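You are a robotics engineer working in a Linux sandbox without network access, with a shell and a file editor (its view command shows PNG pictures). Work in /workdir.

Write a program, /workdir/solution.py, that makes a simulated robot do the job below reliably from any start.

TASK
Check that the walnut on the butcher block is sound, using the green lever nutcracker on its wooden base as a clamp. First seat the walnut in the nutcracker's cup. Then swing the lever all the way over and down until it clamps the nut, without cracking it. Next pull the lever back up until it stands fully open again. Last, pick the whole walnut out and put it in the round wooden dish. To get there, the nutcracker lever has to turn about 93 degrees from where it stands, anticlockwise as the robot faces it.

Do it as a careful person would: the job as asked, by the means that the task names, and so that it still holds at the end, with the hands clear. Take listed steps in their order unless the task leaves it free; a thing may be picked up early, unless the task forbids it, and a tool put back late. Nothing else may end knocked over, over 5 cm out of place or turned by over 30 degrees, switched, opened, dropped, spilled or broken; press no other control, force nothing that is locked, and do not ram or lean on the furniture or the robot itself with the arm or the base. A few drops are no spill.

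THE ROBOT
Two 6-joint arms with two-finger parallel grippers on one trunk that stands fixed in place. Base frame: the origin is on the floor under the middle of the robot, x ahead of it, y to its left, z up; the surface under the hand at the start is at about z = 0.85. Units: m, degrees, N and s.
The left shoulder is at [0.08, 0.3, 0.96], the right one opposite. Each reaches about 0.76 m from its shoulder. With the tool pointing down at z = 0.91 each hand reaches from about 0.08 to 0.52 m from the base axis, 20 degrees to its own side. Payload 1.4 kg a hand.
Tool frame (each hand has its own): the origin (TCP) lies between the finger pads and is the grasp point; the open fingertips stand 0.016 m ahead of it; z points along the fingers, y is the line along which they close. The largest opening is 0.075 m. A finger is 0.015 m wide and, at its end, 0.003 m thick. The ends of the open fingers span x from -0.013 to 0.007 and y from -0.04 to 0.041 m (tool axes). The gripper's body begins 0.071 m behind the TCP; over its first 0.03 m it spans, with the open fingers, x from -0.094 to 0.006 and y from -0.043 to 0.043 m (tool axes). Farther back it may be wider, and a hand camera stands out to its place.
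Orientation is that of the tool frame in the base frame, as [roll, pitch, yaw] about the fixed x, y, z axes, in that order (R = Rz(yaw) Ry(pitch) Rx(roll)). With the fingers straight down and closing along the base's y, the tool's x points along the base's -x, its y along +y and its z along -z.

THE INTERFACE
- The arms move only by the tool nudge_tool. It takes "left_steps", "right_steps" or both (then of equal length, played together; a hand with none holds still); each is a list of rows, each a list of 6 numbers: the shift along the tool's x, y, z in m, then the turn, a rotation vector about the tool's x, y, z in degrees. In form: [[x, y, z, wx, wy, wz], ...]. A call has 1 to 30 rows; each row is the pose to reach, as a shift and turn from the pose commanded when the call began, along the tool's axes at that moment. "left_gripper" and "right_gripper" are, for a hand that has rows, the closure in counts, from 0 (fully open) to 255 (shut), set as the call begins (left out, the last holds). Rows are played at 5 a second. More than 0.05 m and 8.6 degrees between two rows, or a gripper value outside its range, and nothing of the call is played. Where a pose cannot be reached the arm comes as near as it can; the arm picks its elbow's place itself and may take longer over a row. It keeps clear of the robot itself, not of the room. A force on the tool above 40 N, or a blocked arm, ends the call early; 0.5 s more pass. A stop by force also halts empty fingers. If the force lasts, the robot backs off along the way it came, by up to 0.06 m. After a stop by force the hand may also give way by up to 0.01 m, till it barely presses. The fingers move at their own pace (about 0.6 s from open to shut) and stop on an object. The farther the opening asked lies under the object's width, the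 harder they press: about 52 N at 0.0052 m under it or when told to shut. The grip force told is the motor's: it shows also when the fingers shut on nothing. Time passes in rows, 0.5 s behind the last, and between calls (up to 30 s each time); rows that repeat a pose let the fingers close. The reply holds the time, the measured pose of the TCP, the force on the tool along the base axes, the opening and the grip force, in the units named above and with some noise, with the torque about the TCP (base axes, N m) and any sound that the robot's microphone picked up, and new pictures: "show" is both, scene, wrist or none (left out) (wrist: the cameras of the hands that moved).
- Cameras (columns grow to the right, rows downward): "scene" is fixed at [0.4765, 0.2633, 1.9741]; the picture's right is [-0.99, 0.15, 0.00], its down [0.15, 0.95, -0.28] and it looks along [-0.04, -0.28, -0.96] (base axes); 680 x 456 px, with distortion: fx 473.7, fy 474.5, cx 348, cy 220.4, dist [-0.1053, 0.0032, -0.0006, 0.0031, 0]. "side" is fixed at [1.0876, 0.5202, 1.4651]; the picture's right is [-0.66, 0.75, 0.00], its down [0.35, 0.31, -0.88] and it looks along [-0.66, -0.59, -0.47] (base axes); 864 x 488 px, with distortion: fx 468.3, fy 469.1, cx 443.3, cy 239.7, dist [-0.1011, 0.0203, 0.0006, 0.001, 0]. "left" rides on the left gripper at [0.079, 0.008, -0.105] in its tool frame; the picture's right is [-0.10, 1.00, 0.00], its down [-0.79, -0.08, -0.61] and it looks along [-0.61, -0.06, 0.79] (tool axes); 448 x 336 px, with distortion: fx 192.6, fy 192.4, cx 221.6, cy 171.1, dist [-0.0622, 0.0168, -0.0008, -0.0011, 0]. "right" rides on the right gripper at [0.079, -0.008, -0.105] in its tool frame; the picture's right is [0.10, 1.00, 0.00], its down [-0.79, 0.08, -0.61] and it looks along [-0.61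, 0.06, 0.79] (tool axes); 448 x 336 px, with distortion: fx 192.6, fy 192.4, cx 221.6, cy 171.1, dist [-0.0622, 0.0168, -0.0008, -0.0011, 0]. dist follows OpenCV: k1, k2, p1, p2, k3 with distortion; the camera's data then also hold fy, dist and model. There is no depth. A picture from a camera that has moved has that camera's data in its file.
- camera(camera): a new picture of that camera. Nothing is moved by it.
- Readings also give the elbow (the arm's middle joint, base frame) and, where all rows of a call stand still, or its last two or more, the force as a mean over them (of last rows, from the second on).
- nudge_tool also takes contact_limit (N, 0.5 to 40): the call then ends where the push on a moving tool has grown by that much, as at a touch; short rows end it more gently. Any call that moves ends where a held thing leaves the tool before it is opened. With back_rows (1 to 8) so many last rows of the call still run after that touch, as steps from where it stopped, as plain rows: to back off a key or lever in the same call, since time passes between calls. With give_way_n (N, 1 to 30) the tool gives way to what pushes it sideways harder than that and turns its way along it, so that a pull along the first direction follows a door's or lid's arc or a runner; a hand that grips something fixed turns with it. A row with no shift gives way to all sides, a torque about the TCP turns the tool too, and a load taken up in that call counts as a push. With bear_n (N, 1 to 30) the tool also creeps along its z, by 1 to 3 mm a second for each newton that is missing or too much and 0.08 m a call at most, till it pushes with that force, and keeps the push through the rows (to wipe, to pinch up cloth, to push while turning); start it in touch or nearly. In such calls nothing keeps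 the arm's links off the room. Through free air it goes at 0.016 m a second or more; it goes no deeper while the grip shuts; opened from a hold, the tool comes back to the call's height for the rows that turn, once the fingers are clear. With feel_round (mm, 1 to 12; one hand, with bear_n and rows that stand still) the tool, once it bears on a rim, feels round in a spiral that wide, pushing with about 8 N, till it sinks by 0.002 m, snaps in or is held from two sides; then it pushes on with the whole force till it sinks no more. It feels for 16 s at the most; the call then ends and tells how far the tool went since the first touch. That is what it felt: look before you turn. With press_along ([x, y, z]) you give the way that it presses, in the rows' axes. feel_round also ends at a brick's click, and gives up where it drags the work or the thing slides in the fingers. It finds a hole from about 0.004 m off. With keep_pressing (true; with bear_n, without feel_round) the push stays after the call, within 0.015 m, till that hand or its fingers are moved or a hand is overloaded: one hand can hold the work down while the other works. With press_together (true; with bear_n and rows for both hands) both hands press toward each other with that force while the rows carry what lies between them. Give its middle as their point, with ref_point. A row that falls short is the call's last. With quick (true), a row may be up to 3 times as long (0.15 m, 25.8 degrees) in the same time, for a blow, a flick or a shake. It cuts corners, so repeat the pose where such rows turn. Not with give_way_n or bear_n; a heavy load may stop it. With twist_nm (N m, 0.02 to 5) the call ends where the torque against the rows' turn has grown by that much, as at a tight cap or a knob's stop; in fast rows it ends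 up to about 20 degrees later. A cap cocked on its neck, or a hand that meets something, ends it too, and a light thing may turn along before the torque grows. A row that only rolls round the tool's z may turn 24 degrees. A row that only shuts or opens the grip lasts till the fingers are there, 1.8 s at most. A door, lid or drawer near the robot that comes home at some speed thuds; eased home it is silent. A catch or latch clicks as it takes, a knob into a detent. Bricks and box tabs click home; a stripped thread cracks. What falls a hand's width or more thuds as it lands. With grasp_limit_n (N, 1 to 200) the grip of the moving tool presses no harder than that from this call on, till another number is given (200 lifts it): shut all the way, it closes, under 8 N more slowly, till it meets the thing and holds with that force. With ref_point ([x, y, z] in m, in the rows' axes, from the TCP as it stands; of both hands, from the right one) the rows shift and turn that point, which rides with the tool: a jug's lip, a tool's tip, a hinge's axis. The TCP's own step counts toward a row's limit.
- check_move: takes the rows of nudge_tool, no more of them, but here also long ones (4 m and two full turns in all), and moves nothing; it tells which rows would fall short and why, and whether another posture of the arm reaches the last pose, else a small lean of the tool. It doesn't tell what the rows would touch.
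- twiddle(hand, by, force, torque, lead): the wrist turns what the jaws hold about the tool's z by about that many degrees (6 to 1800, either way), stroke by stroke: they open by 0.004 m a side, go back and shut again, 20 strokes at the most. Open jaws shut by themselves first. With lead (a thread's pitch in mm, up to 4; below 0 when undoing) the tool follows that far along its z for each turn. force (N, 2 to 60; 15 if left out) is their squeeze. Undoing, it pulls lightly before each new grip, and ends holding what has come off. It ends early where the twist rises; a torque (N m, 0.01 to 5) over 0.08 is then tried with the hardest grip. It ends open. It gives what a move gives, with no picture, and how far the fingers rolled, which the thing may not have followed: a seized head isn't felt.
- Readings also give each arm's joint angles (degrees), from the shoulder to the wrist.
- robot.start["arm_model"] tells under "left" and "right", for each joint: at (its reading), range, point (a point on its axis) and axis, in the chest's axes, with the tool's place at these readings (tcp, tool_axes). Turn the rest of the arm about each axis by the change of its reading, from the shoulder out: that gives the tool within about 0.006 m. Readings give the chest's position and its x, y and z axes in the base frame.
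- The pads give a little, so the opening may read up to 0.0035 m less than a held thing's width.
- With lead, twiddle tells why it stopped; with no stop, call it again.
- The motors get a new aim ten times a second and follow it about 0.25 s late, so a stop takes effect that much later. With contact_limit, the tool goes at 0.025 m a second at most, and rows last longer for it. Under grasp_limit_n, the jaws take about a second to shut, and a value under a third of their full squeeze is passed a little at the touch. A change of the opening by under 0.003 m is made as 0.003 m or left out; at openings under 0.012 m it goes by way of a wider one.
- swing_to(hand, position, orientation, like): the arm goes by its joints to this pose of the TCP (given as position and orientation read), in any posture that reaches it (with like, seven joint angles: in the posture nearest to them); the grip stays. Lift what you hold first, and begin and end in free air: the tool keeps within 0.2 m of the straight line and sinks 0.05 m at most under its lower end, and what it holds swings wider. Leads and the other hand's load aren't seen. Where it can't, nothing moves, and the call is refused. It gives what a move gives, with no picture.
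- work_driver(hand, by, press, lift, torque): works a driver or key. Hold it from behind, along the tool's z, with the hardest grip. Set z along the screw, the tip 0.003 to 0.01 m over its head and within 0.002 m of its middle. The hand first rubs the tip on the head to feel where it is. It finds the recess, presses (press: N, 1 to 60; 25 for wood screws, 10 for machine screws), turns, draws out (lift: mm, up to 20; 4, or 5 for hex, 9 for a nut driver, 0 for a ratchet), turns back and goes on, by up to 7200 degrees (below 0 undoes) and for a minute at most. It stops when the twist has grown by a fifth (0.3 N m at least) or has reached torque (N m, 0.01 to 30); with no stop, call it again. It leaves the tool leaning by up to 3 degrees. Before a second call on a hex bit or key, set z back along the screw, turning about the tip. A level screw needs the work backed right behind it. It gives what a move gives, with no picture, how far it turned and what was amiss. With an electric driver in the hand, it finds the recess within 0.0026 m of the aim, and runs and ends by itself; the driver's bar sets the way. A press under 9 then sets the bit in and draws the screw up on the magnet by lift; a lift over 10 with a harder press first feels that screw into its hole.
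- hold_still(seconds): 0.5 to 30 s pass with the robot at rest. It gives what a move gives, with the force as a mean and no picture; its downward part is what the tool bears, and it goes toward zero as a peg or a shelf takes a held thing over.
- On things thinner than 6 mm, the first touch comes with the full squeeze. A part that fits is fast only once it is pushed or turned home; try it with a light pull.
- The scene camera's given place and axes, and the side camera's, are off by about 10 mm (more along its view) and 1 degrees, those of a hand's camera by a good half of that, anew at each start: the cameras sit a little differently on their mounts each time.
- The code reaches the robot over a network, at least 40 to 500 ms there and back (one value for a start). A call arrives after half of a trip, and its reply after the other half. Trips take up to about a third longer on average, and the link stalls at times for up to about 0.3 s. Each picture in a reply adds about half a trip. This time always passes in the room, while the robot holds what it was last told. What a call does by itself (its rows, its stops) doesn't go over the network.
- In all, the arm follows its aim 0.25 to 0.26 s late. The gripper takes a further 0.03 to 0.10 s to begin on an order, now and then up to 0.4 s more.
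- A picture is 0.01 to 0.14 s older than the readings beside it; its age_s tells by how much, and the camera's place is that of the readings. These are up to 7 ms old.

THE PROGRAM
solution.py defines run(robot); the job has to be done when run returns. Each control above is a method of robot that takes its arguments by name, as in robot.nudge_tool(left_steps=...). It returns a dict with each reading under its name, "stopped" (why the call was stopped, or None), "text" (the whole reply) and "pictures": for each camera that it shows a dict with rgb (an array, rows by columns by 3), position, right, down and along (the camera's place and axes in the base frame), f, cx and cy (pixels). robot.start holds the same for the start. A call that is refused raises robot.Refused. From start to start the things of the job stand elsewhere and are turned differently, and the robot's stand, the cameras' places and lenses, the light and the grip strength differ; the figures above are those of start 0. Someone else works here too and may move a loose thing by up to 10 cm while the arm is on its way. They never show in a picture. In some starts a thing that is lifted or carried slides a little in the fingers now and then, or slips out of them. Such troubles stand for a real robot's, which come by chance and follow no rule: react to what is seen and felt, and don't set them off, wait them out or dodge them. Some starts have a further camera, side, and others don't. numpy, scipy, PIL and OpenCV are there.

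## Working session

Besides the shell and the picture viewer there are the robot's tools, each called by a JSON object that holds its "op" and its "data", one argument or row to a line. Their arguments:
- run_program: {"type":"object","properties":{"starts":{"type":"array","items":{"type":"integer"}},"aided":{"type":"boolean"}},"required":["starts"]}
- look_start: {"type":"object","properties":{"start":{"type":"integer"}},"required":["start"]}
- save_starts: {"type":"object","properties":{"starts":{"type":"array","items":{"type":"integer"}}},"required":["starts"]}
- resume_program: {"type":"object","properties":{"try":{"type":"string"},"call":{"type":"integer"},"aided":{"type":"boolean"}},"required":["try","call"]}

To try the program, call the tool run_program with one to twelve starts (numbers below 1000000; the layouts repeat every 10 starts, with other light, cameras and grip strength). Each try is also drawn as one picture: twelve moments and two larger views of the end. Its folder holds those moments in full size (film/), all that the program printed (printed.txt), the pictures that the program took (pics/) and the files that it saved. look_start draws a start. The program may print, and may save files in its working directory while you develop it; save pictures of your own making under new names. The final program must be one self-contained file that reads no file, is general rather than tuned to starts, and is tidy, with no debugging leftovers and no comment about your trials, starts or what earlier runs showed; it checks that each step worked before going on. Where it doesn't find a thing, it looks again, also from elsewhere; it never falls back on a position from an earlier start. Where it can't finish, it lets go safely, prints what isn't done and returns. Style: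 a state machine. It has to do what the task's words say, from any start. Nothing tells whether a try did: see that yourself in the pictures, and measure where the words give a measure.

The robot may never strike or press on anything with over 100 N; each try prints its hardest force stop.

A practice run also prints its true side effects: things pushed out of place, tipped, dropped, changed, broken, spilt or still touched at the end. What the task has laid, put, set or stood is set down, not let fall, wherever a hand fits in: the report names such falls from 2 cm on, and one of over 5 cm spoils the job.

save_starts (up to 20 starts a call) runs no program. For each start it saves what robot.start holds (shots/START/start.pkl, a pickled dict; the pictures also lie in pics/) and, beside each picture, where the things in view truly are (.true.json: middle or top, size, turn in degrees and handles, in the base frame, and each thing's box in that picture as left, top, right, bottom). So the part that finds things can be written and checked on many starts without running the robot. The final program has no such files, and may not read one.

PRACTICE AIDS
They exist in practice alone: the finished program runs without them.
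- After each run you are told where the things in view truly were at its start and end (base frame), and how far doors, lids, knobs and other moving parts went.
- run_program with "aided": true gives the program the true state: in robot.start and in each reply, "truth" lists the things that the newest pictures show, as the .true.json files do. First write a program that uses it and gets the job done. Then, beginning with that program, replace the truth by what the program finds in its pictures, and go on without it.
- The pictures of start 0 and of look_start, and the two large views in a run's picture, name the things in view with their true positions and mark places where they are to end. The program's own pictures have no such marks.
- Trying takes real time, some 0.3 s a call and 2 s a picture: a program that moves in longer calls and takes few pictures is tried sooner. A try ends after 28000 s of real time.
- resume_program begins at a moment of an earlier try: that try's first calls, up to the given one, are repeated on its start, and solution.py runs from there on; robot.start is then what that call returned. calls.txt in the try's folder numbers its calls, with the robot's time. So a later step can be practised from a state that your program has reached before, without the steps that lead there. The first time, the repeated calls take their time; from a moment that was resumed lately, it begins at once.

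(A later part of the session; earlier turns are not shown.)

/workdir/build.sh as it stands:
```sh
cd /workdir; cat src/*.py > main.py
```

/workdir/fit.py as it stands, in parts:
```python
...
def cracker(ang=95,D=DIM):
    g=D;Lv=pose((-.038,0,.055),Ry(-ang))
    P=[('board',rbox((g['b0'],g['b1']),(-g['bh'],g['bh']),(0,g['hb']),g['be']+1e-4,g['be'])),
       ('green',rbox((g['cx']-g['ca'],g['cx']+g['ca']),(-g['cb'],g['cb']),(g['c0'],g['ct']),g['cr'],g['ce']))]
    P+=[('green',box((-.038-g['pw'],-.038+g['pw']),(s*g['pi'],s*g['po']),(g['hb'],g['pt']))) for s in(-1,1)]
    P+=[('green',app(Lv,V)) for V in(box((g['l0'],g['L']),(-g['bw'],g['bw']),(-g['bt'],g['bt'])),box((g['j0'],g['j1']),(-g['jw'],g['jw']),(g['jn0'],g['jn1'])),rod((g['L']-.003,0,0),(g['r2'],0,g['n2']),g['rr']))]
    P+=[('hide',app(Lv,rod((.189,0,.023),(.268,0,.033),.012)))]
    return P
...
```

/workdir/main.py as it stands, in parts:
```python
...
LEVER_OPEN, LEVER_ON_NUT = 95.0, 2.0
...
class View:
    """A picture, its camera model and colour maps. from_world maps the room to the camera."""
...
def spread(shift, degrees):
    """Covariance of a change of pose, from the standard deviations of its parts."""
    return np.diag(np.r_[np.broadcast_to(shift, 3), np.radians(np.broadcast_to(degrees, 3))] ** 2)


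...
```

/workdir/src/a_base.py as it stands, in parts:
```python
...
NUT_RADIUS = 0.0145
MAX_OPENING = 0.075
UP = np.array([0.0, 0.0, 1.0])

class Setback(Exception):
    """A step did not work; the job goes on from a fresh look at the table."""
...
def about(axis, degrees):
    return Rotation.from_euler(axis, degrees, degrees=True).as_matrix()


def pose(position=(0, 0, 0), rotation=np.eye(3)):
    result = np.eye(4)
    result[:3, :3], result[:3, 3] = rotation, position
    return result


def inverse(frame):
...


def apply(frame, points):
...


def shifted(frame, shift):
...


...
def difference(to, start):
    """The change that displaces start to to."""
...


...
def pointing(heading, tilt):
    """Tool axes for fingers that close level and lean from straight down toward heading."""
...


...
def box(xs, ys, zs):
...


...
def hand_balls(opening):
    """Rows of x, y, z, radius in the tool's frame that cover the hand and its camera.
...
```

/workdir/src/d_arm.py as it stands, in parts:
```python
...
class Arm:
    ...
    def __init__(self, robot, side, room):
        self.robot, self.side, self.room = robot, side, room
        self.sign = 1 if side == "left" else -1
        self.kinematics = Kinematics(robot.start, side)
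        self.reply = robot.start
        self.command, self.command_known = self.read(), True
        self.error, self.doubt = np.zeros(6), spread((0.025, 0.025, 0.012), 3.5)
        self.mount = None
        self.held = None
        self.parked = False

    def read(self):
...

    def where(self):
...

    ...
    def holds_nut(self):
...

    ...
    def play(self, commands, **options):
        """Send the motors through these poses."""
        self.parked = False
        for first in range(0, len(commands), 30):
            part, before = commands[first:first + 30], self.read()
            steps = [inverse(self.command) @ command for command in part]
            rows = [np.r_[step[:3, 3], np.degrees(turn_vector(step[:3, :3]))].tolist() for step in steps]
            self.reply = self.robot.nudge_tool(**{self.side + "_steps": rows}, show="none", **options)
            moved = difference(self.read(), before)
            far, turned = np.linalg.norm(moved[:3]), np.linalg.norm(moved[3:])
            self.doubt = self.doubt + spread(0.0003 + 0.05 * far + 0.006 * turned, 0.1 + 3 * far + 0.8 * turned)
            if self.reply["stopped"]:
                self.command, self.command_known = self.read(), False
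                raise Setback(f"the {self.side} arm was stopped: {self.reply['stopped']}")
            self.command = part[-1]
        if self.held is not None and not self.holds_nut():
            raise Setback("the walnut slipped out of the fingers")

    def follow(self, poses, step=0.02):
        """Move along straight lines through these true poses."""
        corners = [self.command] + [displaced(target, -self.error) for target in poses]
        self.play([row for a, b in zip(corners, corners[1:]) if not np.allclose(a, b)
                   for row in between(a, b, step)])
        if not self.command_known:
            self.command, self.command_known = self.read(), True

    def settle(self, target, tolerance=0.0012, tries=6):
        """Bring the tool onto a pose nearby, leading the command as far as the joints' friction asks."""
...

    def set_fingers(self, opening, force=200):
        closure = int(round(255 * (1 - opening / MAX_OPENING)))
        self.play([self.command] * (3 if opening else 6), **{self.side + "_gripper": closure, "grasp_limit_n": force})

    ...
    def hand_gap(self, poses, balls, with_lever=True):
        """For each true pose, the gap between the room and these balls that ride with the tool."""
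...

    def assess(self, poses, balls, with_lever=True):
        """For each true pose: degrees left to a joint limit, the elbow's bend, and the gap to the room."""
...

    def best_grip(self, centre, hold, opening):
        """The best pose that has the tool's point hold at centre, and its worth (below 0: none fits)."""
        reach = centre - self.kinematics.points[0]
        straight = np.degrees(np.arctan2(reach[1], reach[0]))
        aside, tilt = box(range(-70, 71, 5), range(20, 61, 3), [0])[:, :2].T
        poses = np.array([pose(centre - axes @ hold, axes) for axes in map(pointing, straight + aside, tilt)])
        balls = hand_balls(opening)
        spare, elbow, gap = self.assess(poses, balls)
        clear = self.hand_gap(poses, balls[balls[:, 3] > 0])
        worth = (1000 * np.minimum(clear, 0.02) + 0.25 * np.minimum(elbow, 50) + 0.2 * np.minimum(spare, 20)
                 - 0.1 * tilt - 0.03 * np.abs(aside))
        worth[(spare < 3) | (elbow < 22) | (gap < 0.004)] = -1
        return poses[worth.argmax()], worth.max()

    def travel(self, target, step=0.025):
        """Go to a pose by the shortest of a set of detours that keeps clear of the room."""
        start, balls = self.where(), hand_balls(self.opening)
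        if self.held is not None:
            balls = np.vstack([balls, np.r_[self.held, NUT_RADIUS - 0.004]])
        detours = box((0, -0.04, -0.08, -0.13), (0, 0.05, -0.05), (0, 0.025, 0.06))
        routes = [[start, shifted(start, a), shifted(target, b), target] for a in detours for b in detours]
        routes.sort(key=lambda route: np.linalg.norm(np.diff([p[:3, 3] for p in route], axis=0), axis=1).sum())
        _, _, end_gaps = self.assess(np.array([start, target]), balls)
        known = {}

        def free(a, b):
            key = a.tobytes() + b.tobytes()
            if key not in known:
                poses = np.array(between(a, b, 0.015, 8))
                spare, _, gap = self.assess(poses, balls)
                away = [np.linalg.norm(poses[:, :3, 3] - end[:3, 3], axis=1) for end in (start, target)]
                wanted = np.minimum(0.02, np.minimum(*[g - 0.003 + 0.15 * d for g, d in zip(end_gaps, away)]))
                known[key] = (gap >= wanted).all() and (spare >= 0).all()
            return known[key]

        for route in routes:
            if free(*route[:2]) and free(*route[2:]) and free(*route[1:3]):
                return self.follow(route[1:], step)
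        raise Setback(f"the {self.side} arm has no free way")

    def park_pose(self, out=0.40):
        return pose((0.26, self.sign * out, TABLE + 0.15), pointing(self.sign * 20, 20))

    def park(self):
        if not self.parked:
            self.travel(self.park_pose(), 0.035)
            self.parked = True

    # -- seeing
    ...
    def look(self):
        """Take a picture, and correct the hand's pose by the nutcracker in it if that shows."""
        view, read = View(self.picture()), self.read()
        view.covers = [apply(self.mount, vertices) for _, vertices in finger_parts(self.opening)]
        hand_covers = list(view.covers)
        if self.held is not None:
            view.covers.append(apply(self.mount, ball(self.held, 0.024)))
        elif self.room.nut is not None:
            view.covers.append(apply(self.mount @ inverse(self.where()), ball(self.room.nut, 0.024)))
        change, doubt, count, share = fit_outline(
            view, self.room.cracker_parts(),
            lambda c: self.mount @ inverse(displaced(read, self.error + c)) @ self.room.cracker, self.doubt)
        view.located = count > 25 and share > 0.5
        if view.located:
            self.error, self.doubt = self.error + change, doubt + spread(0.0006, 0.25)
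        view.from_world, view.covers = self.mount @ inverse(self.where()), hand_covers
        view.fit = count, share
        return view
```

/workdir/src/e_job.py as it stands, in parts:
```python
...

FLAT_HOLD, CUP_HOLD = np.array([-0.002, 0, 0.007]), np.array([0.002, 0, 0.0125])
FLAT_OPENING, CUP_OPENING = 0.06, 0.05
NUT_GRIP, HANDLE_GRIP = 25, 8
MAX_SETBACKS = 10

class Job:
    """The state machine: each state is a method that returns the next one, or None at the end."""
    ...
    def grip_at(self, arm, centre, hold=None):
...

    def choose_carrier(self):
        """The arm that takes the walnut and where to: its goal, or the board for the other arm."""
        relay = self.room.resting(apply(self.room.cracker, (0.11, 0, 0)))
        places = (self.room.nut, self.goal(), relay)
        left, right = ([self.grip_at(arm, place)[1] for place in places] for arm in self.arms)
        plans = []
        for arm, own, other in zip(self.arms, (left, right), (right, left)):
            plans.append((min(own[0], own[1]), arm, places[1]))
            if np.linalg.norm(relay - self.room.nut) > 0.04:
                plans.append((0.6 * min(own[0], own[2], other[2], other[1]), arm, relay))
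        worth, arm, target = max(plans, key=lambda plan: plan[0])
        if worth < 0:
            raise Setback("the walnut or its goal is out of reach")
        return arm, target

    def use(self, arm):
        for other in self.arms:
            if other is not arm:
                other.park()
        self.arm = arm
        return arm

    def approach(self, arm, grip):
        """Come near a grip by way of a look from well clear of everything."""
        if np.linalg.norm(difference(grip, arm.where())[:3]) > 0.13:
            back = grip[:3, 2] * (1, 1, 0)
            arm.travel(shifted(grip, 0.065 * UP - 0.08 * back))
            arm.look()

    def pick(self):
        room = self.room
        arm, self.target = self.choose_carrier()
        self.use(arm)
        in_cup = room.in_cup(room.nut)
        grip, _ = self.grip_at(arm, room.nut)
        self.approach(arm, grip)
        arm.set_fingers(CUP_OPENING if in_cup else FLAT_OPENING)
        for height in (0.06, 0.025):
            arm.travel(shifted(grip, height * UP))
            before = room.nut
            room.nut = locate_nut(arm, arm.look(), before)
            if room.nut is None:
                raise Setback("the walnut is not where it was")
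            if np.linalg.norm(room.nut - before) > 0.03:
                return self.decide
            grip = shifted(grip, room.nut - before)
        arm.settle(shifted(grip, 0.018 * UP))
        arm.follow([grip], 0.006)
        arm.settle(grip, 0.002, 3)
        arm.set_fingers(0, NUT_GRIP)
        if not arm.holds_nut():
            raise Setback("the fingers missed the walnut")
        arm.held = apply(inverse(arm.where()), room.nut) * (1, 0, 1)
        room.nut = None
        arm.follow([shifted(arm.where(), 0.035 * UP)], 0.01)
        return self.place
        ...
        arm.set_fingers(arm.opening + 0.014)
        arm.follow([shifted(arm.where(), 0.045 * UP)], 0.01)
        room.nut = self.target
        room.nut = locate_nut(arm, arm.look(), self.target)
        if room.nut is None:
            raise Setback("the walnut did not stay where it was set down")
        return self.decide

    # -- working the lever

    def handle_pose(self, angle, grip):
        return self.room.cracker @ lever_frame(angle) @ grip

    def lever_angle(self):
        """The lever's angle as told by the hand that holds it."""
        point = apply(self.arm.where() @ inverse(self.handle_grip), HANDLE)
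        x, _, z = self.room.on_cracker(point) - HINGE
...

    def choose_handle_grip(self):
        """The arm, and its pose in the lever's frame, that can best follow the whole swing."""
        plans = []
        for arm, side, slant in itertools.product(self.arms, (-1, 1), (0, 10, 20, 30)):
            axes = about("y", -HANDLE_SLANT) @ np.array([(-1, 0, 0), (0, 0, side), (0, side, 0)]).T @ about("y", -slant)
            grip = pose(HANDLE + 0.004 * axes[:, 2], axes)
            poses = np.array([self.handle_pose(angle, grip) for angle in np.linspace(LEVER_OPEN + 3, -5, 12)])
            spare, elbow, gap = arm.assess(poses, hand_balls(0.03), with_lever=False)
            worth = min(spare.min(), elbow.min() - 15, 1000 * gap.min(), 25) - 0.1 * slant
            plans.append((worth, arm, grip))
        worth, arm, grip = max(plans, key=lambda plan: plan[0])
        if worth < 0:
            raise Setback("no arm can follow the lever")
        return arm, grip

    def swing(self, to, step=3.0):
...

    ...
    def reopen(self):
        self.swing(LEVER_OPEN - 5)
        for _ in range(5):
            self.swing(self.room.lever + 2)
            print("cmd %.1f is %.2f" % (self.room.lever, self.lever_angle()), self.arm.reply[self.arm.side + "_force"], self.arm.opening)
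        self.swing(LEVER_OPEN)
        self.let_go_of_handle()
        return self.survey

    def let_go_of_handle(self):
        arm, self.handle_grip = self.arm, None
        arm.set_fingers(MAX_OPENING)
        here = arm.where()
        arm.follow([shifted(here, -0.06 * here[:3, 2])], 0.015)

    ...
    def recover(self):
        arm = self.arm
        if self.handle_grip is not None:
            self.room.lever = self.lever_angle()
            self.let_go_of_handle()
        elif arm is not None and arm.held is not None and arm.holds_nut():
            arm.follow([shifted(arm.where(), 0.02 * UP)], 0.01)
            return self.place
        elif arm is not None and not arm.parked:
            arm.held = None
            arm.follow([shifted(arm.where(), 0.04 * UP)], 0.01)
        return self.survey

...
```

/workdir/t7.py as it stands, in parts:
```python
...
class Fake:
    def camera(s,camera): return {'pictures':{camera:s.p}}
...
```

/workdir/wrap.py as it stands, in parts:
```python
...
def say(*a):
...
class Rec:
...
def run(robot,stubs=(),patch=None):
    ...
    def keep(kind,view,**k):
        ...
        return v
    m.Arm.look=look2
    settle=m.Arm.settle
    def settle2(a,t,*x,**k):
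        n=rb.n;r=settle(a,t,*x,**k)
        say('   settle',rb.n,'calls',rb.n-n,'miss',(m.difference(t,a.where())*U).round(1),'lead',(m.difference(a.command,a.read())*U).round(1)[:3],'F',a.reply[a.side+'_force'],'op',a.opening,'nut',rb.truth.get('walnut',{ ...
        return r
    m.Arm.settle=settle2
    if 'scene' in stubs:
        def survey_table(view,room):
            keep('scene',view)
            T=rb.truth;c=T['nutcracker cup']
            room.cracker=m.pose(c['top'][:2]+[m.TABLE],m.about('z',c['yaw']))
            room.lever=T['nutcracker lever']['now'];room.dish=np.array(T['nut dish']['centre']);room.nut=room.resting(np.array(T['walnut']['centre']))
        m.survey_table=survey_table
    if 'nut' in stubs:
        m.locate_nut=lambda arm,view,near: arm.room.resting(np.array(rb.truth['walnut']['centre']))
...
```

```bash
cd /workdir && python3 - <<'E'
s=open('src/d_arm.py').read()
s=s.replace('''            moved = difference(self.read(), before)
            far, turned = np.linalg.norm(moved[:3]), np.linalg.norm(moved[3:])
            self.doubt = self.doubt + spread(0.0003 + 0.05 * far + 0.006 * turned, 0.1 + 3 * far + 0.8 * turned)
            if self.reply["stopped"]:
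                self.command, self.command_known = self.read(), False
                raise Setback(f"the {self.side} arm was stopped: {self.reply['stopped']}")
''','''            moved = difference(self.read(), before)
            growth = min(1, 0.0005 + (2.5 * np.linalg.norm(moved[:3]) + 0.4 * np.linalg.norm(moved[3:])) ** 2)
            self.doubt = self.doubt + growth * (spread(0.016, 2.5) - self.doubt * self.located)
            if self.reply["stopped"] or "out of reach" in self.reply["text"]:
                self.command, self.command_known = self.read(), False
                raise Setback(f"the {self.side} arm fell short: {self.reply['stopped'] or 'out of reach'}")
''')
s=s.replace('''        if not self.command_known:
            self.command, self.command_known = self.read(), True
''','')
s=s.replace('''        self.mount = None
''','''        self.located = False
        self.mount = None
''')
s=s.replace('''        spare, elbow, gap = self.assess(poses, balls)
        clear = self.hand_gap(poses, balls[balls[:, 3] > 0])
''','''        low, high = (self.assess(np.array([shifted(p, up * UP) for p in poses]), balls) for up in (0, HOVER))
        spare, elbow, gap = np.minimum(low, high)
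        clear = self.hand_gap(poses, balls[balls[:, 3] > 0])
''')
s=s.replace("(elbow < 22)","(elbow < 28)").replace("range(20, 61, 3)","range(20, 61, 4)")
s=s.replace('''    def travel(self, target, step=0.025):
        """Go to a pose by the shortest of a set of detours that keeps clear of the room."""
        start, balls = self.where(), hand_balls(self.opening)
        if self.held is not None:
            balls = np.vstack([balls, np.r_[self.held, NUT_RADIUS - 0.004]])
''','''    def balls(self):
        balls = hand_balls(self.opening)
        return balls if self.held is None else np.vstack([balls, np.r_[self.held, NUT_RADIUS + 0.002]])

    def vantage(self, grip):
        """A pose near the grip that is well clear of everything and has the work in view."""
        shifts = box((0, -0.025, -0.05), (0, 0.025, -0.025, 0.05, -0.05), (0.04, 0.055, 0.07))
        poses = np.array([shifted(grip, shift) for shift in shifts])
        spare, elbow, gap = self.assess(poses, self.balls())
        worth = np.minimum(gap, 0.045) - 0.15 * np.linalg.norm(shifts, axis=1) - (spare < 4) - (elbow < 30)
        return poses[worth.argmax()]

    def travel(self, target, step=0.025):
        """Go to a pose by the shortest of a set of detours that keeps clear of the room."""
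        start, balls = self.where(), self.balls()
''')
s=s.replace('''                spare, _, gap = self.assess(poses, balls)
''','''                spare, elbow, gap = self.assess(poses, balls)
''').replace("(spare >= 0).all()\n","(spare >= 0).all() and (elbow > 18).all()\n")
s=s.replace('''                return self.follow(route[1:], step)
        raise Setback(f"the {self.side} arm has no free way")
''','''                self.follow(route[1:], step)
                if self.settle(target, 0.008, 2) > 0.012:
                    raise Setback(f"the {self.side} arm did not get where it was sent")
                return
        raise Setback(f"the {self.side} arm has no free way")
''')
s=s.replace('''        if not self.parked:
            self.travel(self.park_pose(), 0.035)
            self.parked = True
''','''        """Go out of the fixed cameras' way; there a command that was lost track of is set anew."""
        if not self.parked:
            self.travel(self.park_pose(), 0.035)
            if not self.command_known:
                self.command, self.command_known = self.read(), True
                angles = Rotation.from_matrix(self.command[:3, :3]).as_euler("xyz", degrees=True)
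                self.reply = self.robot.swing_to(hand=self.side, position=self.command[:3, 3].tolist(),
                                                 orientation=angles.tolist())
            self.parked = True
''')
s=s.replace('''        if view.located:
            self.error, self.doubt =''','''        if view.located:
            self.located = True
            self.error, self.doubt =''')
open('src/d_arm.py','w').write(s)
s=open('src/a_base.py').read()
s=s.replace("MAX_OPENING = 0.075\n","MAX_OPENING, HOVER = 0.075, 0.03\n")
open('src/a_base.py','w').write(s)
s=open('src/e_job.py').read()
a=s.index("    def use(self, arm)");b=s.index("    # -- working the lever")
s=s[:a]+'''    def use(self, arm):
        """Park the other arm, and let this one get its bearings from a safe distance."""
        for other in self.arms:
            if other is not arm:
                other.park()
        self.arm, cup = arm, self.room.cracker[:3, 3]
        if not arm.parked:
            return
        for distance, tilt in ((0.19, 25), (0.23, 40)):
            heading = -arm.sign * 40
            arm.travel(pose(cup + about("z", heading) @ (-distance, 0, 0.15), pointing(heading, tilt)), 0.035)
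            if arm.look().located:
                return
        raise Setback(f"the nutcracker does not show in the {arm.side} hand's camera")

    def pick(self):
        room = self.room
        arm, self.target = self.choose_carrier()
        self.use(arm)
        arm.set_fingers(CUP_OPENING if room.in_cup(room.nut) else FLAT_OPENING)
        grip, _ = self.grip_at(arm, room.nut)
        for attempt in range(4):
            arm.travel(shifted(grip, HOVER * UP) if attempt else arm.vantage(grip))
            before, expected = room.nut, apply(inverse(arm.where()), room.nut)
            room.nut = locate_nut(arm, arm.look(), before)
            if room.nut is None:
                raise Setback("the walnut is not where it was")
            if np.linalg.norm(room.nut - before) > 0.04:
                return self.decide
            grip = shifted(grip, room.nut - before) if attempt else self.grip_at(arm, room.nut)[0]
            if attempt and np.linalg.norm(apply(inverse(arm.where()), room.nut) - expected) < 0.007:
                break
        arm.settle(shifted(grip, 0.02 * UP))
        arm.follow([grip], 0.006)
        arm.settle(grip, 0.002, 3)
        arm.set_fingers(0, NUT_GRIP)
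        if not arm.holds_nut():
            raise Setback("the fingers missed the walnut")
        arm.held = apply(inverse(arm.where()), room.nut) * (1, 0, 1)
        room.nut = None
        arm.rise()
        return self.place

    def place(self):
        room, arm = self.room, self.arm
        in_cup = room.in_cup(self.target)
        grip, _ = self.grip_at(arm, self.target, None if in_cup else arm.held)
        grip = shifted(grip, (self.target - apply(grip, arm.held)) * (1, 1, 0) + 0.001 * UP)
        for target in (arm.vantage(grip), shifted(grip, HOVER * UP)):
            arm.travel(target, 0.015)
            arm.look()
        arm.settle(shifted(grip, 0.016 * UP))
        arm.follow([grip], 0.005)
        arm.settle(grip, 0.0015, 4)
        arm.held = None
        arm.set_fingers(arm.opening + 0.014)
        arm.rise()
        room.nut = self.target
        room.nut = locate_nut(arm, arm.look(), self.target)
        if room.nut is None:
            raise Setback("the walnut did not stay where it was set down")
        return self.survey

'''+s[b:]
s=s.replace("0.6 * min(own[0]","0.8 * min(own[0]")
s=s.replace("            arm.follow([shifted(arm.where(), 0.02 * UP)], 0.01)\n","            arm.rise()\n").replace("            arm.follow([shifted(arm.where(), 0.04 * UP)], 0.01)\n","            arm.rise()\n")
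open('src/e_job.py','w').write(s)
s=open('src/d_arm.py').read()
s=s.replace('''    def set_fingers(''','''    def rise(self):
        above = shifted(self.where(), HOVER * UP)
        self.follow([above], 0.008)
        self.settle(above, 0.003, 2)

    def set_fingers(''')
open('src/d_arm.py','w').write(s)
E
sh build.sh; cat > solution.py <<'E'
import sys; sys.path.insert(0,'/workdir')
import wrap, numpy as np
def patch(m,rb):
    def clamp(self):
        arm=self.arm
        self.swing(9)
        down=(arm.read()[:3,:3].T@[0,0,-1.]).tolist()
        for f in (2,4,6,9,12,16,20,25,30):
            r=rb.nudge_tool(right_steps=[[0]*6]*8,bear_n=f,press_along=down,show='scene');arm.reply=r
            wrap.say('bear',f,'is %.2f'%self.lever_angle(),r['right_position'],r['right_force'],r['right_opening'],r['stopped'],[l for l in r['text'].split('\n') if not l.startswith(('left','right_','clock','chest'))],rb.truth['nutcracker lever']['now'],rb.truth.get('walnut'),rb.truth['nutcracker cup']['top'])
    m.Job.clamp=clamp
def run(robot): wrap.run(robot,('scene','nut'),patch)
E
```

```text
(no output)
```

{"op": "run_program", "data": {
  "starts": [20],
  "aided": true
}}

```text
start 20: the program ran to its end; ended at 98 s after 59 calls; force stops 0; side effects: nutcracker lever is still touched; picture: runs/005_start20/film.png
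truly, at the start (base frame, m): walnut middle [0.589, 0.304, 0.865], turned 76.0 degrees; nutcracker cup top [0.54, -0.03, 0.871], turned 90.0 degrees; nutcracker lever middle [0.54, -0.093, 1.043], turned to 95.0 degrees (shut -9.0, open 95.0); nut dish middle [0.55, -0.328, 0.866], turned 160.0 degrees; lever nutcracker middle [0.54, 0.05, 0.883], turned 90.0 degrees; flour crock middle [0.49, -0.697, 0.995], turned 180.0 degrees; butter churn middle [0.82, 0.32, 0.938], turned -90.0 degrees; churn crank middle [0.82, 0.297, 0.971], turned to -0.0 degrees (shut 0.0, open 360.0)
truly, at the end (base frame, m): walnut middle [0.542, -0.023, 0.886], turned 1.0 degrees; nutcracker cup top [0.54, -0.03, 0.871], turned 90.0 degrees; nutcracker lever middle [0.541, 0.071, 0.922], turned to 1.7 degrees (shut -9.0, open 95.0); nut dish middle [0.55, -0.328, 0.866], turned 160.0 degrees; lever nutcracker middle [0.541, 0.05, 0.883], turned 90.0 degrees; churn crank middle [0.82, 0.297, 0.971], turned to -0.0 degrees (shut 0.0, open 360.0); butter churn middle [0.82, 0.32, 0.938], turned -90.0 degrees; pastry brush middle [0.92, 0.102, 0.854], turned -100.0 degrees
truly, parts that move: nutcracker lever turns from -9 (shut) to 95 (open) degrees: 95 at the start, 0.6 to 95 on the way, 1.7 at the end; churn crank turns from 0 (shut) to 360 (open) degrees: -0 at the start, -0 to -0 on the way, -0 at the end; coffee mill crank turns from 0 (shut) to 360 (open) degrees: 0 at the start, 0 to 0 on the way, 0 at the end
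```

```bash
cd /workdir && cut -c1-520 runs/005_start20/trace.txt | head -120
```

```text
prepare call 0 t=0.0 nut None true [0.589, 0.304, 0.865] lever 95.0
survey call 6 t=7.0 nut None true [0.589, 0.304, 0.865] lever 95.0
decide call 7 t=7.0 nut [0.589  0.304  0.8645] true [0.589, 0.304, 0.865] lever 95.0
pick call 7 t=7.0 nut [0.589  0.304  0.8645] true [0.589, 0.304, 0.865] lever 95.0
   settle 8 calls 0 miss [-0.9 -1.9 -1.3  0.   0.5 -0.6] lead [-0.9 -1.9 -1.3] F [-6.0, 4.4, -3.9] op 0.0751 nut [0.589, 0.304, 0.865]
   look 9 left fit 191 0.88 err [ 1.9  7.3 -4.5 -0.1  2.1  0.6] sd [2.  4.2 4.3 0.8 1.1 0.8]
   settle 11 calls 0 miss [-0.4  3.4 -6.3  0.1  1.1  0.7] lead [-0.4  3.4 -6.3] F [-0.3, -0.6, -0.1] op 0.0599 nut [0.589, 0.304, 0.865]
   look 12 left fit 56 0.62 err [ 0.4  5.1 -4.  -0.7  2.1  1.1] sd [ 9.6  7.9 10.4  1.7  2.2  1.6]
   settle 14 calls 1 miss [-0.4 -0.1  1.8 -0.   0.1 -0. ] lead [-1.1  3.3 -5.6] F [-4.1, -0.6, 0.6] op 0.0599 nut [0.589, 0.304, 0.865]
   look 15 left fit 51 0.75 err [-1.5  7.7 -0.7 -1.   2.6  1. ] sd [8.4 6.9 8.5 1.6 2.  1.5]
   settle 21 calls 6 miss [ 2.1  0.3  2.  -0.2 -0.4 -0.2] lead [ 1.7 -1.   8.9] F [-1.9, 0.7, -1.5] op 0.0599 nut [0.589, 0.304, 0.865]
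   settle 23 calls 1 miss [-0.7 -0.3 -1.7 -0.1  0.2 -0. ] lead [-1.  -1.3 -4.8] F [2.8, -0.2, 1.8] op 0.0599 nut [0.589, 0.304, 0.865]
   settle 25 calls 0 miss [ 0.9 -0.3 -1.5 -0.  -0.1  0. ] lead [ 0.9 -0.3 -1.5] F [-13.5, 0.1, -2.9] op 0.0338 nut [0.587, 0.298, 0.896]
place call 25 t=33.3 nut None true [0.587, 0.298, 0.896] lever 95.0
   settle 26 calls 0 miss [-2.3 -3.  -2.9 -0.1  0.1 -0.6] lead [-2.3 -3.  -2.9] F [-9.2, 3.9, -3.7] op 0.0338 nut [0.519, 0.001, 0.947]
   look 27 left fit 105 0.70 err [ 0.9 14.5 -7.8 -1.9  2.1 -0.9] sd [1.5 2.1 1.6 0.8 0.8 0.8]
   settle 28 calls 0 miss [ 1.7 -1.2 -4.9  0.4  0.4  0.2] lead [ 1.7 -1.2 -4.9] F [-6.9, 3.8, -0.8] op 0.0338 nut [0.538, -0.032, 0.931]
   look 29 left fit 109 0.67 err [ 1.  12.5 -8.1 -2.   1.8 -0.7] sd [0.9 1.1 0.9 0.5 0.6 0.5]
   settle 30 calls 1 miss [-0.5  1.   0.3 -0.1 -0.2 -0.1] lead [ 1.2 -0.2 -4.6] F [2.4, -0.2, -0.5] op 0.0338 nut [0.54, -0.033, 0.912]
   settle 34 calls 3 miss [-0.6 -0.  -0.5  0.1  0.3  0.1] lead [ 1.9 -1.4 12.6] F [0.9, -0.8, -2.0] op 0.0338 nut [0.539, -0.033, 0.895]
   settle 36 calls 0 miss [ 1.  -0.4  0.4  0.1  0.2  0.1] lead [ 1.  -0.4  0.4] F [-10.3, 4.7, -2.8] op 0.0479 nut [0.542, -0.02, 0.887]
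   look 37 left fit 102 0.59 err [ 0.1 11.5 -7.9 -2.   1.9 -0.7] sd [0.8 1.  0.8 0.5 0.5 0.5]
survey call 37 t=49.5 nut [ 0.542  -0.02    0.8855] true [0.542, -0.02, 0.887] lever 95.0
   settle 38 calls 0 miss [ 1.3  2.9  5.   0.7 -0.2  0.3] lead [1.3 2.9 5. ] F [1.9, -0.3, -0.6] op 0.0479 nut [0.542, -0.02, 0.887]
decide call 39 t=54.1 nut [ 0.542  -0.02    0.8855] true [0.542, -0.02, 0.887] lever 95.0
take_handle call 39 t=54.1 nut [ 0.542  -0.02    0.8855] true [0.542, -0.02, 0.887] lever 95.0
   settle 40 calls 0 miss [-1.1  2.6 -1.2  0.3  0.1  0.7] lead [-1.1  2.6 -1.2] F [-5.3, -2.9, -3.7] op 0.0751 nut [0.542, -0.02, 0.887]
   look 41 right fit 95 0.64 err [-4.  -1.2  1.2  2.  -0.2 -0.4] sd [4.1 3.1 5.4 0.7 1.1 0.9]
   settle 43 calls 0 miss [ 0.4  0.6 -3.7 -0.3  0.2 -0.2] lead [ 0.4  0.6 -3.7] F [-2.6, -2.7, 0.2] op 0.0751 nut [0.542, -0.02, 0.887]
   look 44 right fit 294 0.80 err [ 1.8 -1.8 -4.8  0.8  0.3  1.3] sd [1.7 1.  1.8 0.3 0.6 0.5]
   settle 45 calls 0 miss [-0.3 -3.   2.8  0.2 -0.2  0.2] lead [-0.3 -3.   2.8] F [2.7, 1.9, -0.6] op 0.0751 nut [0.542, -0.02, 0.887]
   settle 46 calls 1 miss [-0.1  0.4 -2.2 -0.2  0.2 -0.2] lead [-0.4 -2.6  0.6] F [1.9, 2.4, 0.5] op 0.0751 nut [0.542, -0.02, 0.887]
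   settle 48 calls 1 miss [ 0.2 -0.4 -0.8  0.1  0.2 -0.1] lead [ 5.1 -0.   0.8] F [-4.0, -0.7, -2.1] op 0.0751 nut [0.542, -0.02, 0.887]
bear 2 is 5.68 [0.537, 0.1614, 0.961] [-7.4, -7.7, 3.0] 0.0218 None ["right joints allow a turn about the tool's z of: [190.0, -40.0]"] 5.5 {'name': 'walnut', 'centre': [0.542, -0.02, 0.887], 'size': [0.037, 0.029, 0.029], 'yaw': 1.0, 'tilt': 65, 'foot_top_z': [0.868, 0.907]} [0.54, -0.03, 0.871]
bear 4 is 2.93 [0.5374, 0.1634, 0.95] [-6.3, -6.2, 4.2] 0.0229 None ["right joints allow a turn about the tool's z of: [190.0, -40.0]"] 2.9 {'name': 'walnut', 'centre': [0.542, -0.02, 0.887], 'size': [0.037, 0.029, 0.029], 'yaw': 1.0, 'tilt': 66, 'foot_top_z': [0.867, 0.906]} [0.54, -0.03, 0.871]
bear 6 is 1.94 [0.5378, 0.1646, 0.9462] [-7.9, -7.9, 5.7] 0.0239 None ["right joints allow a turn about the tool's z of: [190.0, -40.0]"] 2.2 {'name': 'walnut', 'centre': [0.542, -0.021, 0.886], 'size': [0.037, 0.029, 0.029], 'yaw': 1.0, 'tilt': 69, 'foot_top_z': [0.868, 0.905]} [0.54, -0.03, 0.871]
bear 9 is 0.92 [0.538, 0.1662, 0.9423] [-4.5, -3.2, 6.4] 0.025 None ["right joints allow a turn about the tool's z of: [190.0, -40.0]"] 1.4 {'name': 'walnut', 'centre': [0.542, -0.022, 0.886], 'size': [0.037, 0.029, 0.029], 'yaw': 1.0, 'tilt': 75, 'foot_top_z': [0.868, 0.904]} [0.54, -0.03, 0.871]
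bear 12 is 0.02 [0.5385, 0.1681, 0.939] [-8.2, -5.7, 10.6] 0.0272 None ["right joints allow a turn about the tool's z of: [190.0, -40.0]"] 1.0 {'name': 'walnut', 'centre': [0.542, -0.022, 0.886], 'size': [0.037, 0.029, 0.029], 'yaw': 1.0, 'tilt': 77, 'foot_top_z': [0.868, 0.904]} [0.54, -0.03, 0.871]
bear 16 is -0.70 [0.5395, 0.1702, 0.9364] [-0.5, 8.1, 8.7] 0.0299 None ["right joints allow a turn about the tool's z of: [190.0, -40.0]"] 0.7 {'name': 'walnut', 'centre': [0.542, -0.023, 0.886], 'size': [0.037, 0.029, 0.029], 'yaw': 1.0, 'tilt': 78, 'foot_top_z': [0.868, 0.903]} [0.54, -0.03, 0.871]
bear 20 is -1.42 [0.54, 0.1718, 0.9337] [-2.8, 1.2, 14.5] 0.0319 None ['right hand out of reach, approached as far as the arm can: row 7 (row 7: the arm is stretched; short by 0.0 m and 0.0 degrees)', "right joints allow a turn about the tool's z of: [0.0, 0.0]"] 0.6 {'name': 'walnut', 'centre': [0.542, -0.023, 0.886], 'size': [0.037, 0.029, 0.029], 'yaw': 0.0, 'tilt': 78, 'foot_top_z': [0.868, 0.903]} [0.54, -0.03, 0.871]
   STOPPED stopped in row 2 (right hand): the arm was blocked; the commanded pose is now the measured one
bear 25 is 0.85 [0.5395, 0.1699, 0.9431] [-0.5, 0.3, 2.2] 0.0306 stopped in row 2 (right hand): the arm was blocked; the commanded pose is now the measured one ["right hand out of reach, approached as far as the arm can: row 1 (row 1: the arm would meet the robot's body; short by 0.0 m and 0.0 degrees)", "right joints allow a turn about the tool's z of: [10.0, 0.0]", 'stops so far: 1', 'stopped in row 2 (right hand): the arm was blocked; the commanded pose is now the measured one'] 1.6 {'name': 'walnut', 'centre': 
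bear 30 is 0.92 [0.5391, 0.1702, 0.9434] [0.4, 0.1, 2.7] 0.0306 None ["right hand out of reach, approached as far as the arm can: row 1 (row 1: the arm can't take that pose from this posture; short by 0.0 m and 0.0 degrees)", "right joints allow a turn about the tool's z of: [10.0, 0.0]", 'stops so far: 1'] 1.7 {'name': 'walnut', 'centre': [0.542, -0.023, 0.886], 'size': [0.037, 0.029, 0.029], 'yaw': 1.0, 'tilt': 79, 'foot_top_z': [0.869, 0.903]} [0.54, -0.03, 0.871]
```

```bash
cd /workdir && python3 - <<'E'
s=open('src/e_job.py').read()
a=s.index("    def clamp(self)");b=s.index("    def let_go_of_handle")
s=s[:a]+'''    def lean_on_stop(self, way, lag, limit):
        """Swing on in small steps till the lever trails the command by lag; its angle there."""
        while way * (self.room.lever - self.lever_angle()) < lag:
            if way * (self.room.lever - limit) > 0:
                raise Setback("the lever met no stop")
            self.swing(self.room.lever + 2 * way, 1.0)
        return self.lever_angle()

    def clamp(self):
        """The arm is a soft spring: a command that leads the handle by CLAMP_LAG presses with some 7 N."""
        self.swing(LEVER_ON_NUT + 8)
        angle = self.lean_on_stop(-1, CLAMP_LAG, LEVER_ON_NUT - CLAMP_LAG - 5)
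        self.arm.play([self.arm.command] * 4)
        if abs(angle - LEVER_ON_NUT) > 6:
            raise Setback(f"the lever stopped at {angle:.0f} degrees, not on the walnut")
        self.clamped = True
        return self.reopen

    def reopen(self):
        self.swing(LEVER_OPEN - 4)
        self.lean_on_stop(1, 3, LEVER_OPEN + 8)
        self.swing(self.lever_angle() + 1, 1.0)
        self.let_go_of_handle()
        return self.survey

'''+s[b:]
s=s.replace("NUT_GRIP, HANDLE_GRIP = 25, 8\n","NUT_GRIP, HANDLE_GRIP, CLAMP_LAG = 25, 8, 9\n")
s=s.replace("np.linspace(LEVER_OPEN + 3, -5, 12)","np.linspace(LEVER_OPEN + 5, -10, 12)")
s=s.replace('''        arm, self.handle_grip = self.arm, None
''','''        self.room.lever = min(self.lever_angle(), LEVER_OPEN)
        arm, self.handle_grip = self.arm, None
''').replace('''            self.room.lever = self.lever_angle()
            self.let_go''','''            self.let_go''')
s=s.replace("FLAT_HOLD, CUP_HOLD = np.array([-0.002, 0, 0.007])","FLAT_HOLD, CUP_HOLD = np.array([-0.001, 0, 0.009])")
open('src/e_job.py','w').write(s)
s=open('wrap.py').read()
s=s.replace("    if 'scene' in stubs:","""    lean=m.Job.lean_on_stop
    def lean2(j,*x):
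        r=lean(j,*x);a=j.arm;say('   lean cmd %.1f is %.1f'%(j.room.lever,r),a.reply[a.side+'_force'],a.opening,a.reply[a.side+'_joint angles']);return r
    m.Job.lean_on_stop=lean2
    if 'scene' in stubs:""")
s=s.replace("        say('   settle',rb.n","        if rb.n>n: say('   settle',rb.n")
s=s.replace("            keep('scene',view)\n","""            keep('scene',view)
            if 'side' in rb.start['pictures']:
                r=rb.camera(camera='side');keep('scene',m.View(r['pictures']['side']))
""")
open('wrap.py','w').write(s)
E
sh build.sh; cat > solution.py <<'E'
import sys; sys.path.insert(0,'/workdir')
import wrap
def run(robot): wrap.run(robot,('scene','nut'))
E
```

```text
(no output)
```

{"op": "run_program", "data": {
  "starts": [21,22,23,24],
  "aided": true
}}

```text
start 21: the program ran to its end; ended at 83 s after 68 calls; force stops 0; side effects: none; picture: runs/006_start21/film.png
truly, at the start (base frame, m): walnut middle [0.526, 0.168, 0.865], turned -16.0 degrees; nutcracker cup top [0.54, -0.13, 0.871], turned 90.0 degrees; nutcracker lever middle [0.54, -0.193, 1.043], turned to 95.0 degrees (shut -9.0, open 95.0); nut dish middle [0.622, -0.347, 0.866], turned 114.0 degrees; lever nutcracker middle [0.54, -0.05, 0.883], turned 90.0 degrees; butter churn middle [0.82, 0.22, 0.938], turned -90.0 degrees; tin cup middle [0.797, -0.47, 0.892], turned -180.0 degrees; churn crank middle [0.82, 0.197, 0.971], turned to -0.0 degrees (shut 0.0, open 360.0)
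truly, at the end (base frame, m): walnut middle [0.549, -0.13, 0.887], turned -43.0 degrees; nutcracker cup top [0.54, -0.13, 0.871], turned 90.0 degrees; nutcracker lever middle [0.54, -0.193, 1.043], turned to 95.0 degrees (shut -9.0, open 95.0); nut dish middle [0.622, -0.347, 0.866], turned 114.0 degrees
truly, parts that move: nutcracker lever turns from -9 (shut) to 95 (open) degrees: 95 at the start, 95 to 95 on the way, 95 at the end; churn crank turns from 0 (shut) to 360 (open) degrees: -0 at the start, -0 to -0 on the way, -0 at the end
take_handle: no arm can follow the lever
take_handle: no arm can follow the lever
take_handle: no arm can follow the lever
take_handle: no arm can follow the lever
take_handle: no arm can follow the lever
take_handle: no arm can follow the lever
take_handle: no arm can follow the lever
take_handle: no arm can follow the lever
take_handle: no arm can follow the lever
take_handle: no arm can follow the lever
take_handle: no arm can follow the lever
Not done.

start 22: the program ran to its end; ended at 69 s after 63 calls; force stops 0; side effects: none; picture: runs/006_start22/film.png
truly, at the start (base frame, m): walnut middle [0.403, 0.256, 0.865], turned -103.0 degrees; nutcracker cup top [0.54, -0.03, 0.871], turned 90.0 degrees; nutcracker lever middle [0.54, -0.093, 1.043], turned to 95.0 degrees (shut -9.0, open 95.0); nut dish middle [0.488, -0.32, 0.866], turned 155.0 degrees; lever nutcracker middle [0.54, 0.05, 0.883], turned 90.0 degrees; flour crock middle [0.49, -0.697, 0.995], turned 180.0 degrees
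truly, at the end (base frame, m): walnut middle [0.539, -0.023, 0.886], turned -171.0 degrees; nutcracker cup top [0.54, -0.03, 0.871], turned 90.0 degrees; nutcracker lever middle [0.54, -0.093, 1.043], turned to 95.0 degrees (shut -9.0, open 95.0); nut dish middle [0.488, -0.32, 0.866], turned 155.0 degrees; flour crock middle [0.49, -0.697, 0.995], turned 180.0 degrees; crock lid middle [0.49, -0.697, 1.174], turned 180.0 degrees
truly, parts that move: nutcracker lever turns from -9 (shut) to 95 (open) degrees: 95 at the start, 95 to 95 on the way, 95 at the end; churn crank turns from 0 (shut) to 360 (open) degrees: -0 at the start, -0 to -0 on the way, -0 at the end
take_handle: no arm can follow the lever
take_handle: no arm can follow the lever
take_handle: no arm can follow the lever
take_handle: no arm can follow the lever
take_handle: no arm can follow the lever
take_handle: no arm can follow the lever
take_handle: no arm can follow the lever
take_handle: no arm can follow the lever
take_handle: no arm can follow the lever
take_handle: no arm can follow the lever
take_handle: no arm can follow the lever
Not done.

start 23: the program ran to its end; ended at 72 s after 64 calls; force stops 0; side effects: none; picture: runs/006_start23/film.png
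truly, at the start (base frame, m): walnut middle [0.51, 0.278, 0.865], turned 48.0 degrees; nutcracker cup top [0.54, -0.08, 0.871], turned 90.0 degrees; nutcracker lever middle [0.54, -0.143, 1.043], turned to 95.0 degrees (shut -9.0, open 95.0); nut dish middle [0.585, -0.313, 0.866], turned 39.0 degrees; lever nutcracker middle [0.54, 0.0, 0.883], turned 90.0 degrees
truly, at the end (base frame, m): walnut middle [0.546, -0.077, 0.887], turned -9.0 degrees; nutcracker cup top [0.54, -0.08, 0.871], turned 90.0 degrees; nutcracker lever middle [0.54, -0.143, 1.043], turned to 95.0 degrees (shut -9.0, open 95.0); nut dish middle [0.585, -0.313, 0.866], turned 39.0 degrees; flour crock middle [0.49, -0.747, 0.995], turned 180.0 degrees; crock lid middle [0.49, -0.747, 1.174], turned 180.0 degrees
truly, parts that move: nutcracker lever turns from -9 (shut) to 95 (open) degrees: 95 at the start, 95 to 95 on the way, 95 at the end; churn crank turns from 0 (shut) to 360 (open) degrees: -0 at the start, -0 to -0 on the way, -0 at the end
take_handle: no arm can follow the lever
take_handle: no arm can follow the lever
take_handle: no arm can follow the lever
take_handle: no arm can follow the lever
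take_handle: no arm can follow the lever
take_handle: no arm can follow the lever
take_handle: no arm can follow the lever
take_handle: no arm can follow the lever
take_handle: no arm can follow the lever
take_handle: no arm can follow the lever
take_handle: no arm can follow the lever
Not done.

start 24: the program ran to its end; ended at 65 s after 56 calls; force stops 0; side effects: none; picture: runs/006_start24/film.png
truly, at the start (base frame, m): walnut middle [0.403, 0.234, 0.865], turned 33.0 degrees; nutcracker cup top [0.54, -0.03, 0.871], turned 90.0 degrees; nutcracker lever middle [0.54, -0.093, 1.043], turned to 95.0 degrees (shut -9.0, open 95.0); nut dish middle [0.619, -0.215, 0.866], turned 176.0 degrees; lever nutcracker middle [0.54, 0.05, 0.883], turned 90.0 degrees; flour crock middle [0.49, -0.697, 0.995], turned 180.0 degrees; butter churn middle [0.82, 0.32, 0.938], turned -90.0 degrees; churn crank middle [0.82, 0.297, 0.971], turned to -0.0 degrees (shut 0.0, open 360.0)
truly, at the end (base frame, m): walnut middle [0.544, -0.03, 0.887], turned -40.0 degrees; nutcracker cup top [0.54, -0.03, 0.871], turned 90.0 degrees; nutcracker lever middle [0.54, -0.093, 1.043], turned to 95.0 degrees (shut -9.0, open 95.0); nut dish middle [0.619, -0.215, 0.866], turned 176.0 degrees; flour crock middle [0.49, -0.697, 0.995], turned 180.0 degrees; crock lid middle [0.49, -0.697, 1.174], turned 180.0 degrees
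truly, parts that move: nutcracker lever turns from -9 (shut) to 95 (open) degrees: 95 at the start, 95 to 95 on the way, 95 at the end; churn crank turns from 0 (shut) to 360 (open) degrees: -0 at the start, -0 to -0 on the way, -0 at the end; coffee mill crank turns from 0 (shut) to 360 (open) degrees: 0 at the start, 0 to 0 on the way, 0 at the end
take_handle: no arm can follow the lever
take_handle: no arm can follow the lever
take_handle: no arm can follow the lever
take_handle: no arm can follow the lever
take_handle: no arm can follow the lever
take_handle: no arm can follow the lever
take_handle: no arm can follow the lever
take_handle: no arm can follow the lever
take_handle: no arm can follow the lever
take_handle: no arm can follow the lever
take_handle: no arm can follow the lever
Not done.
```

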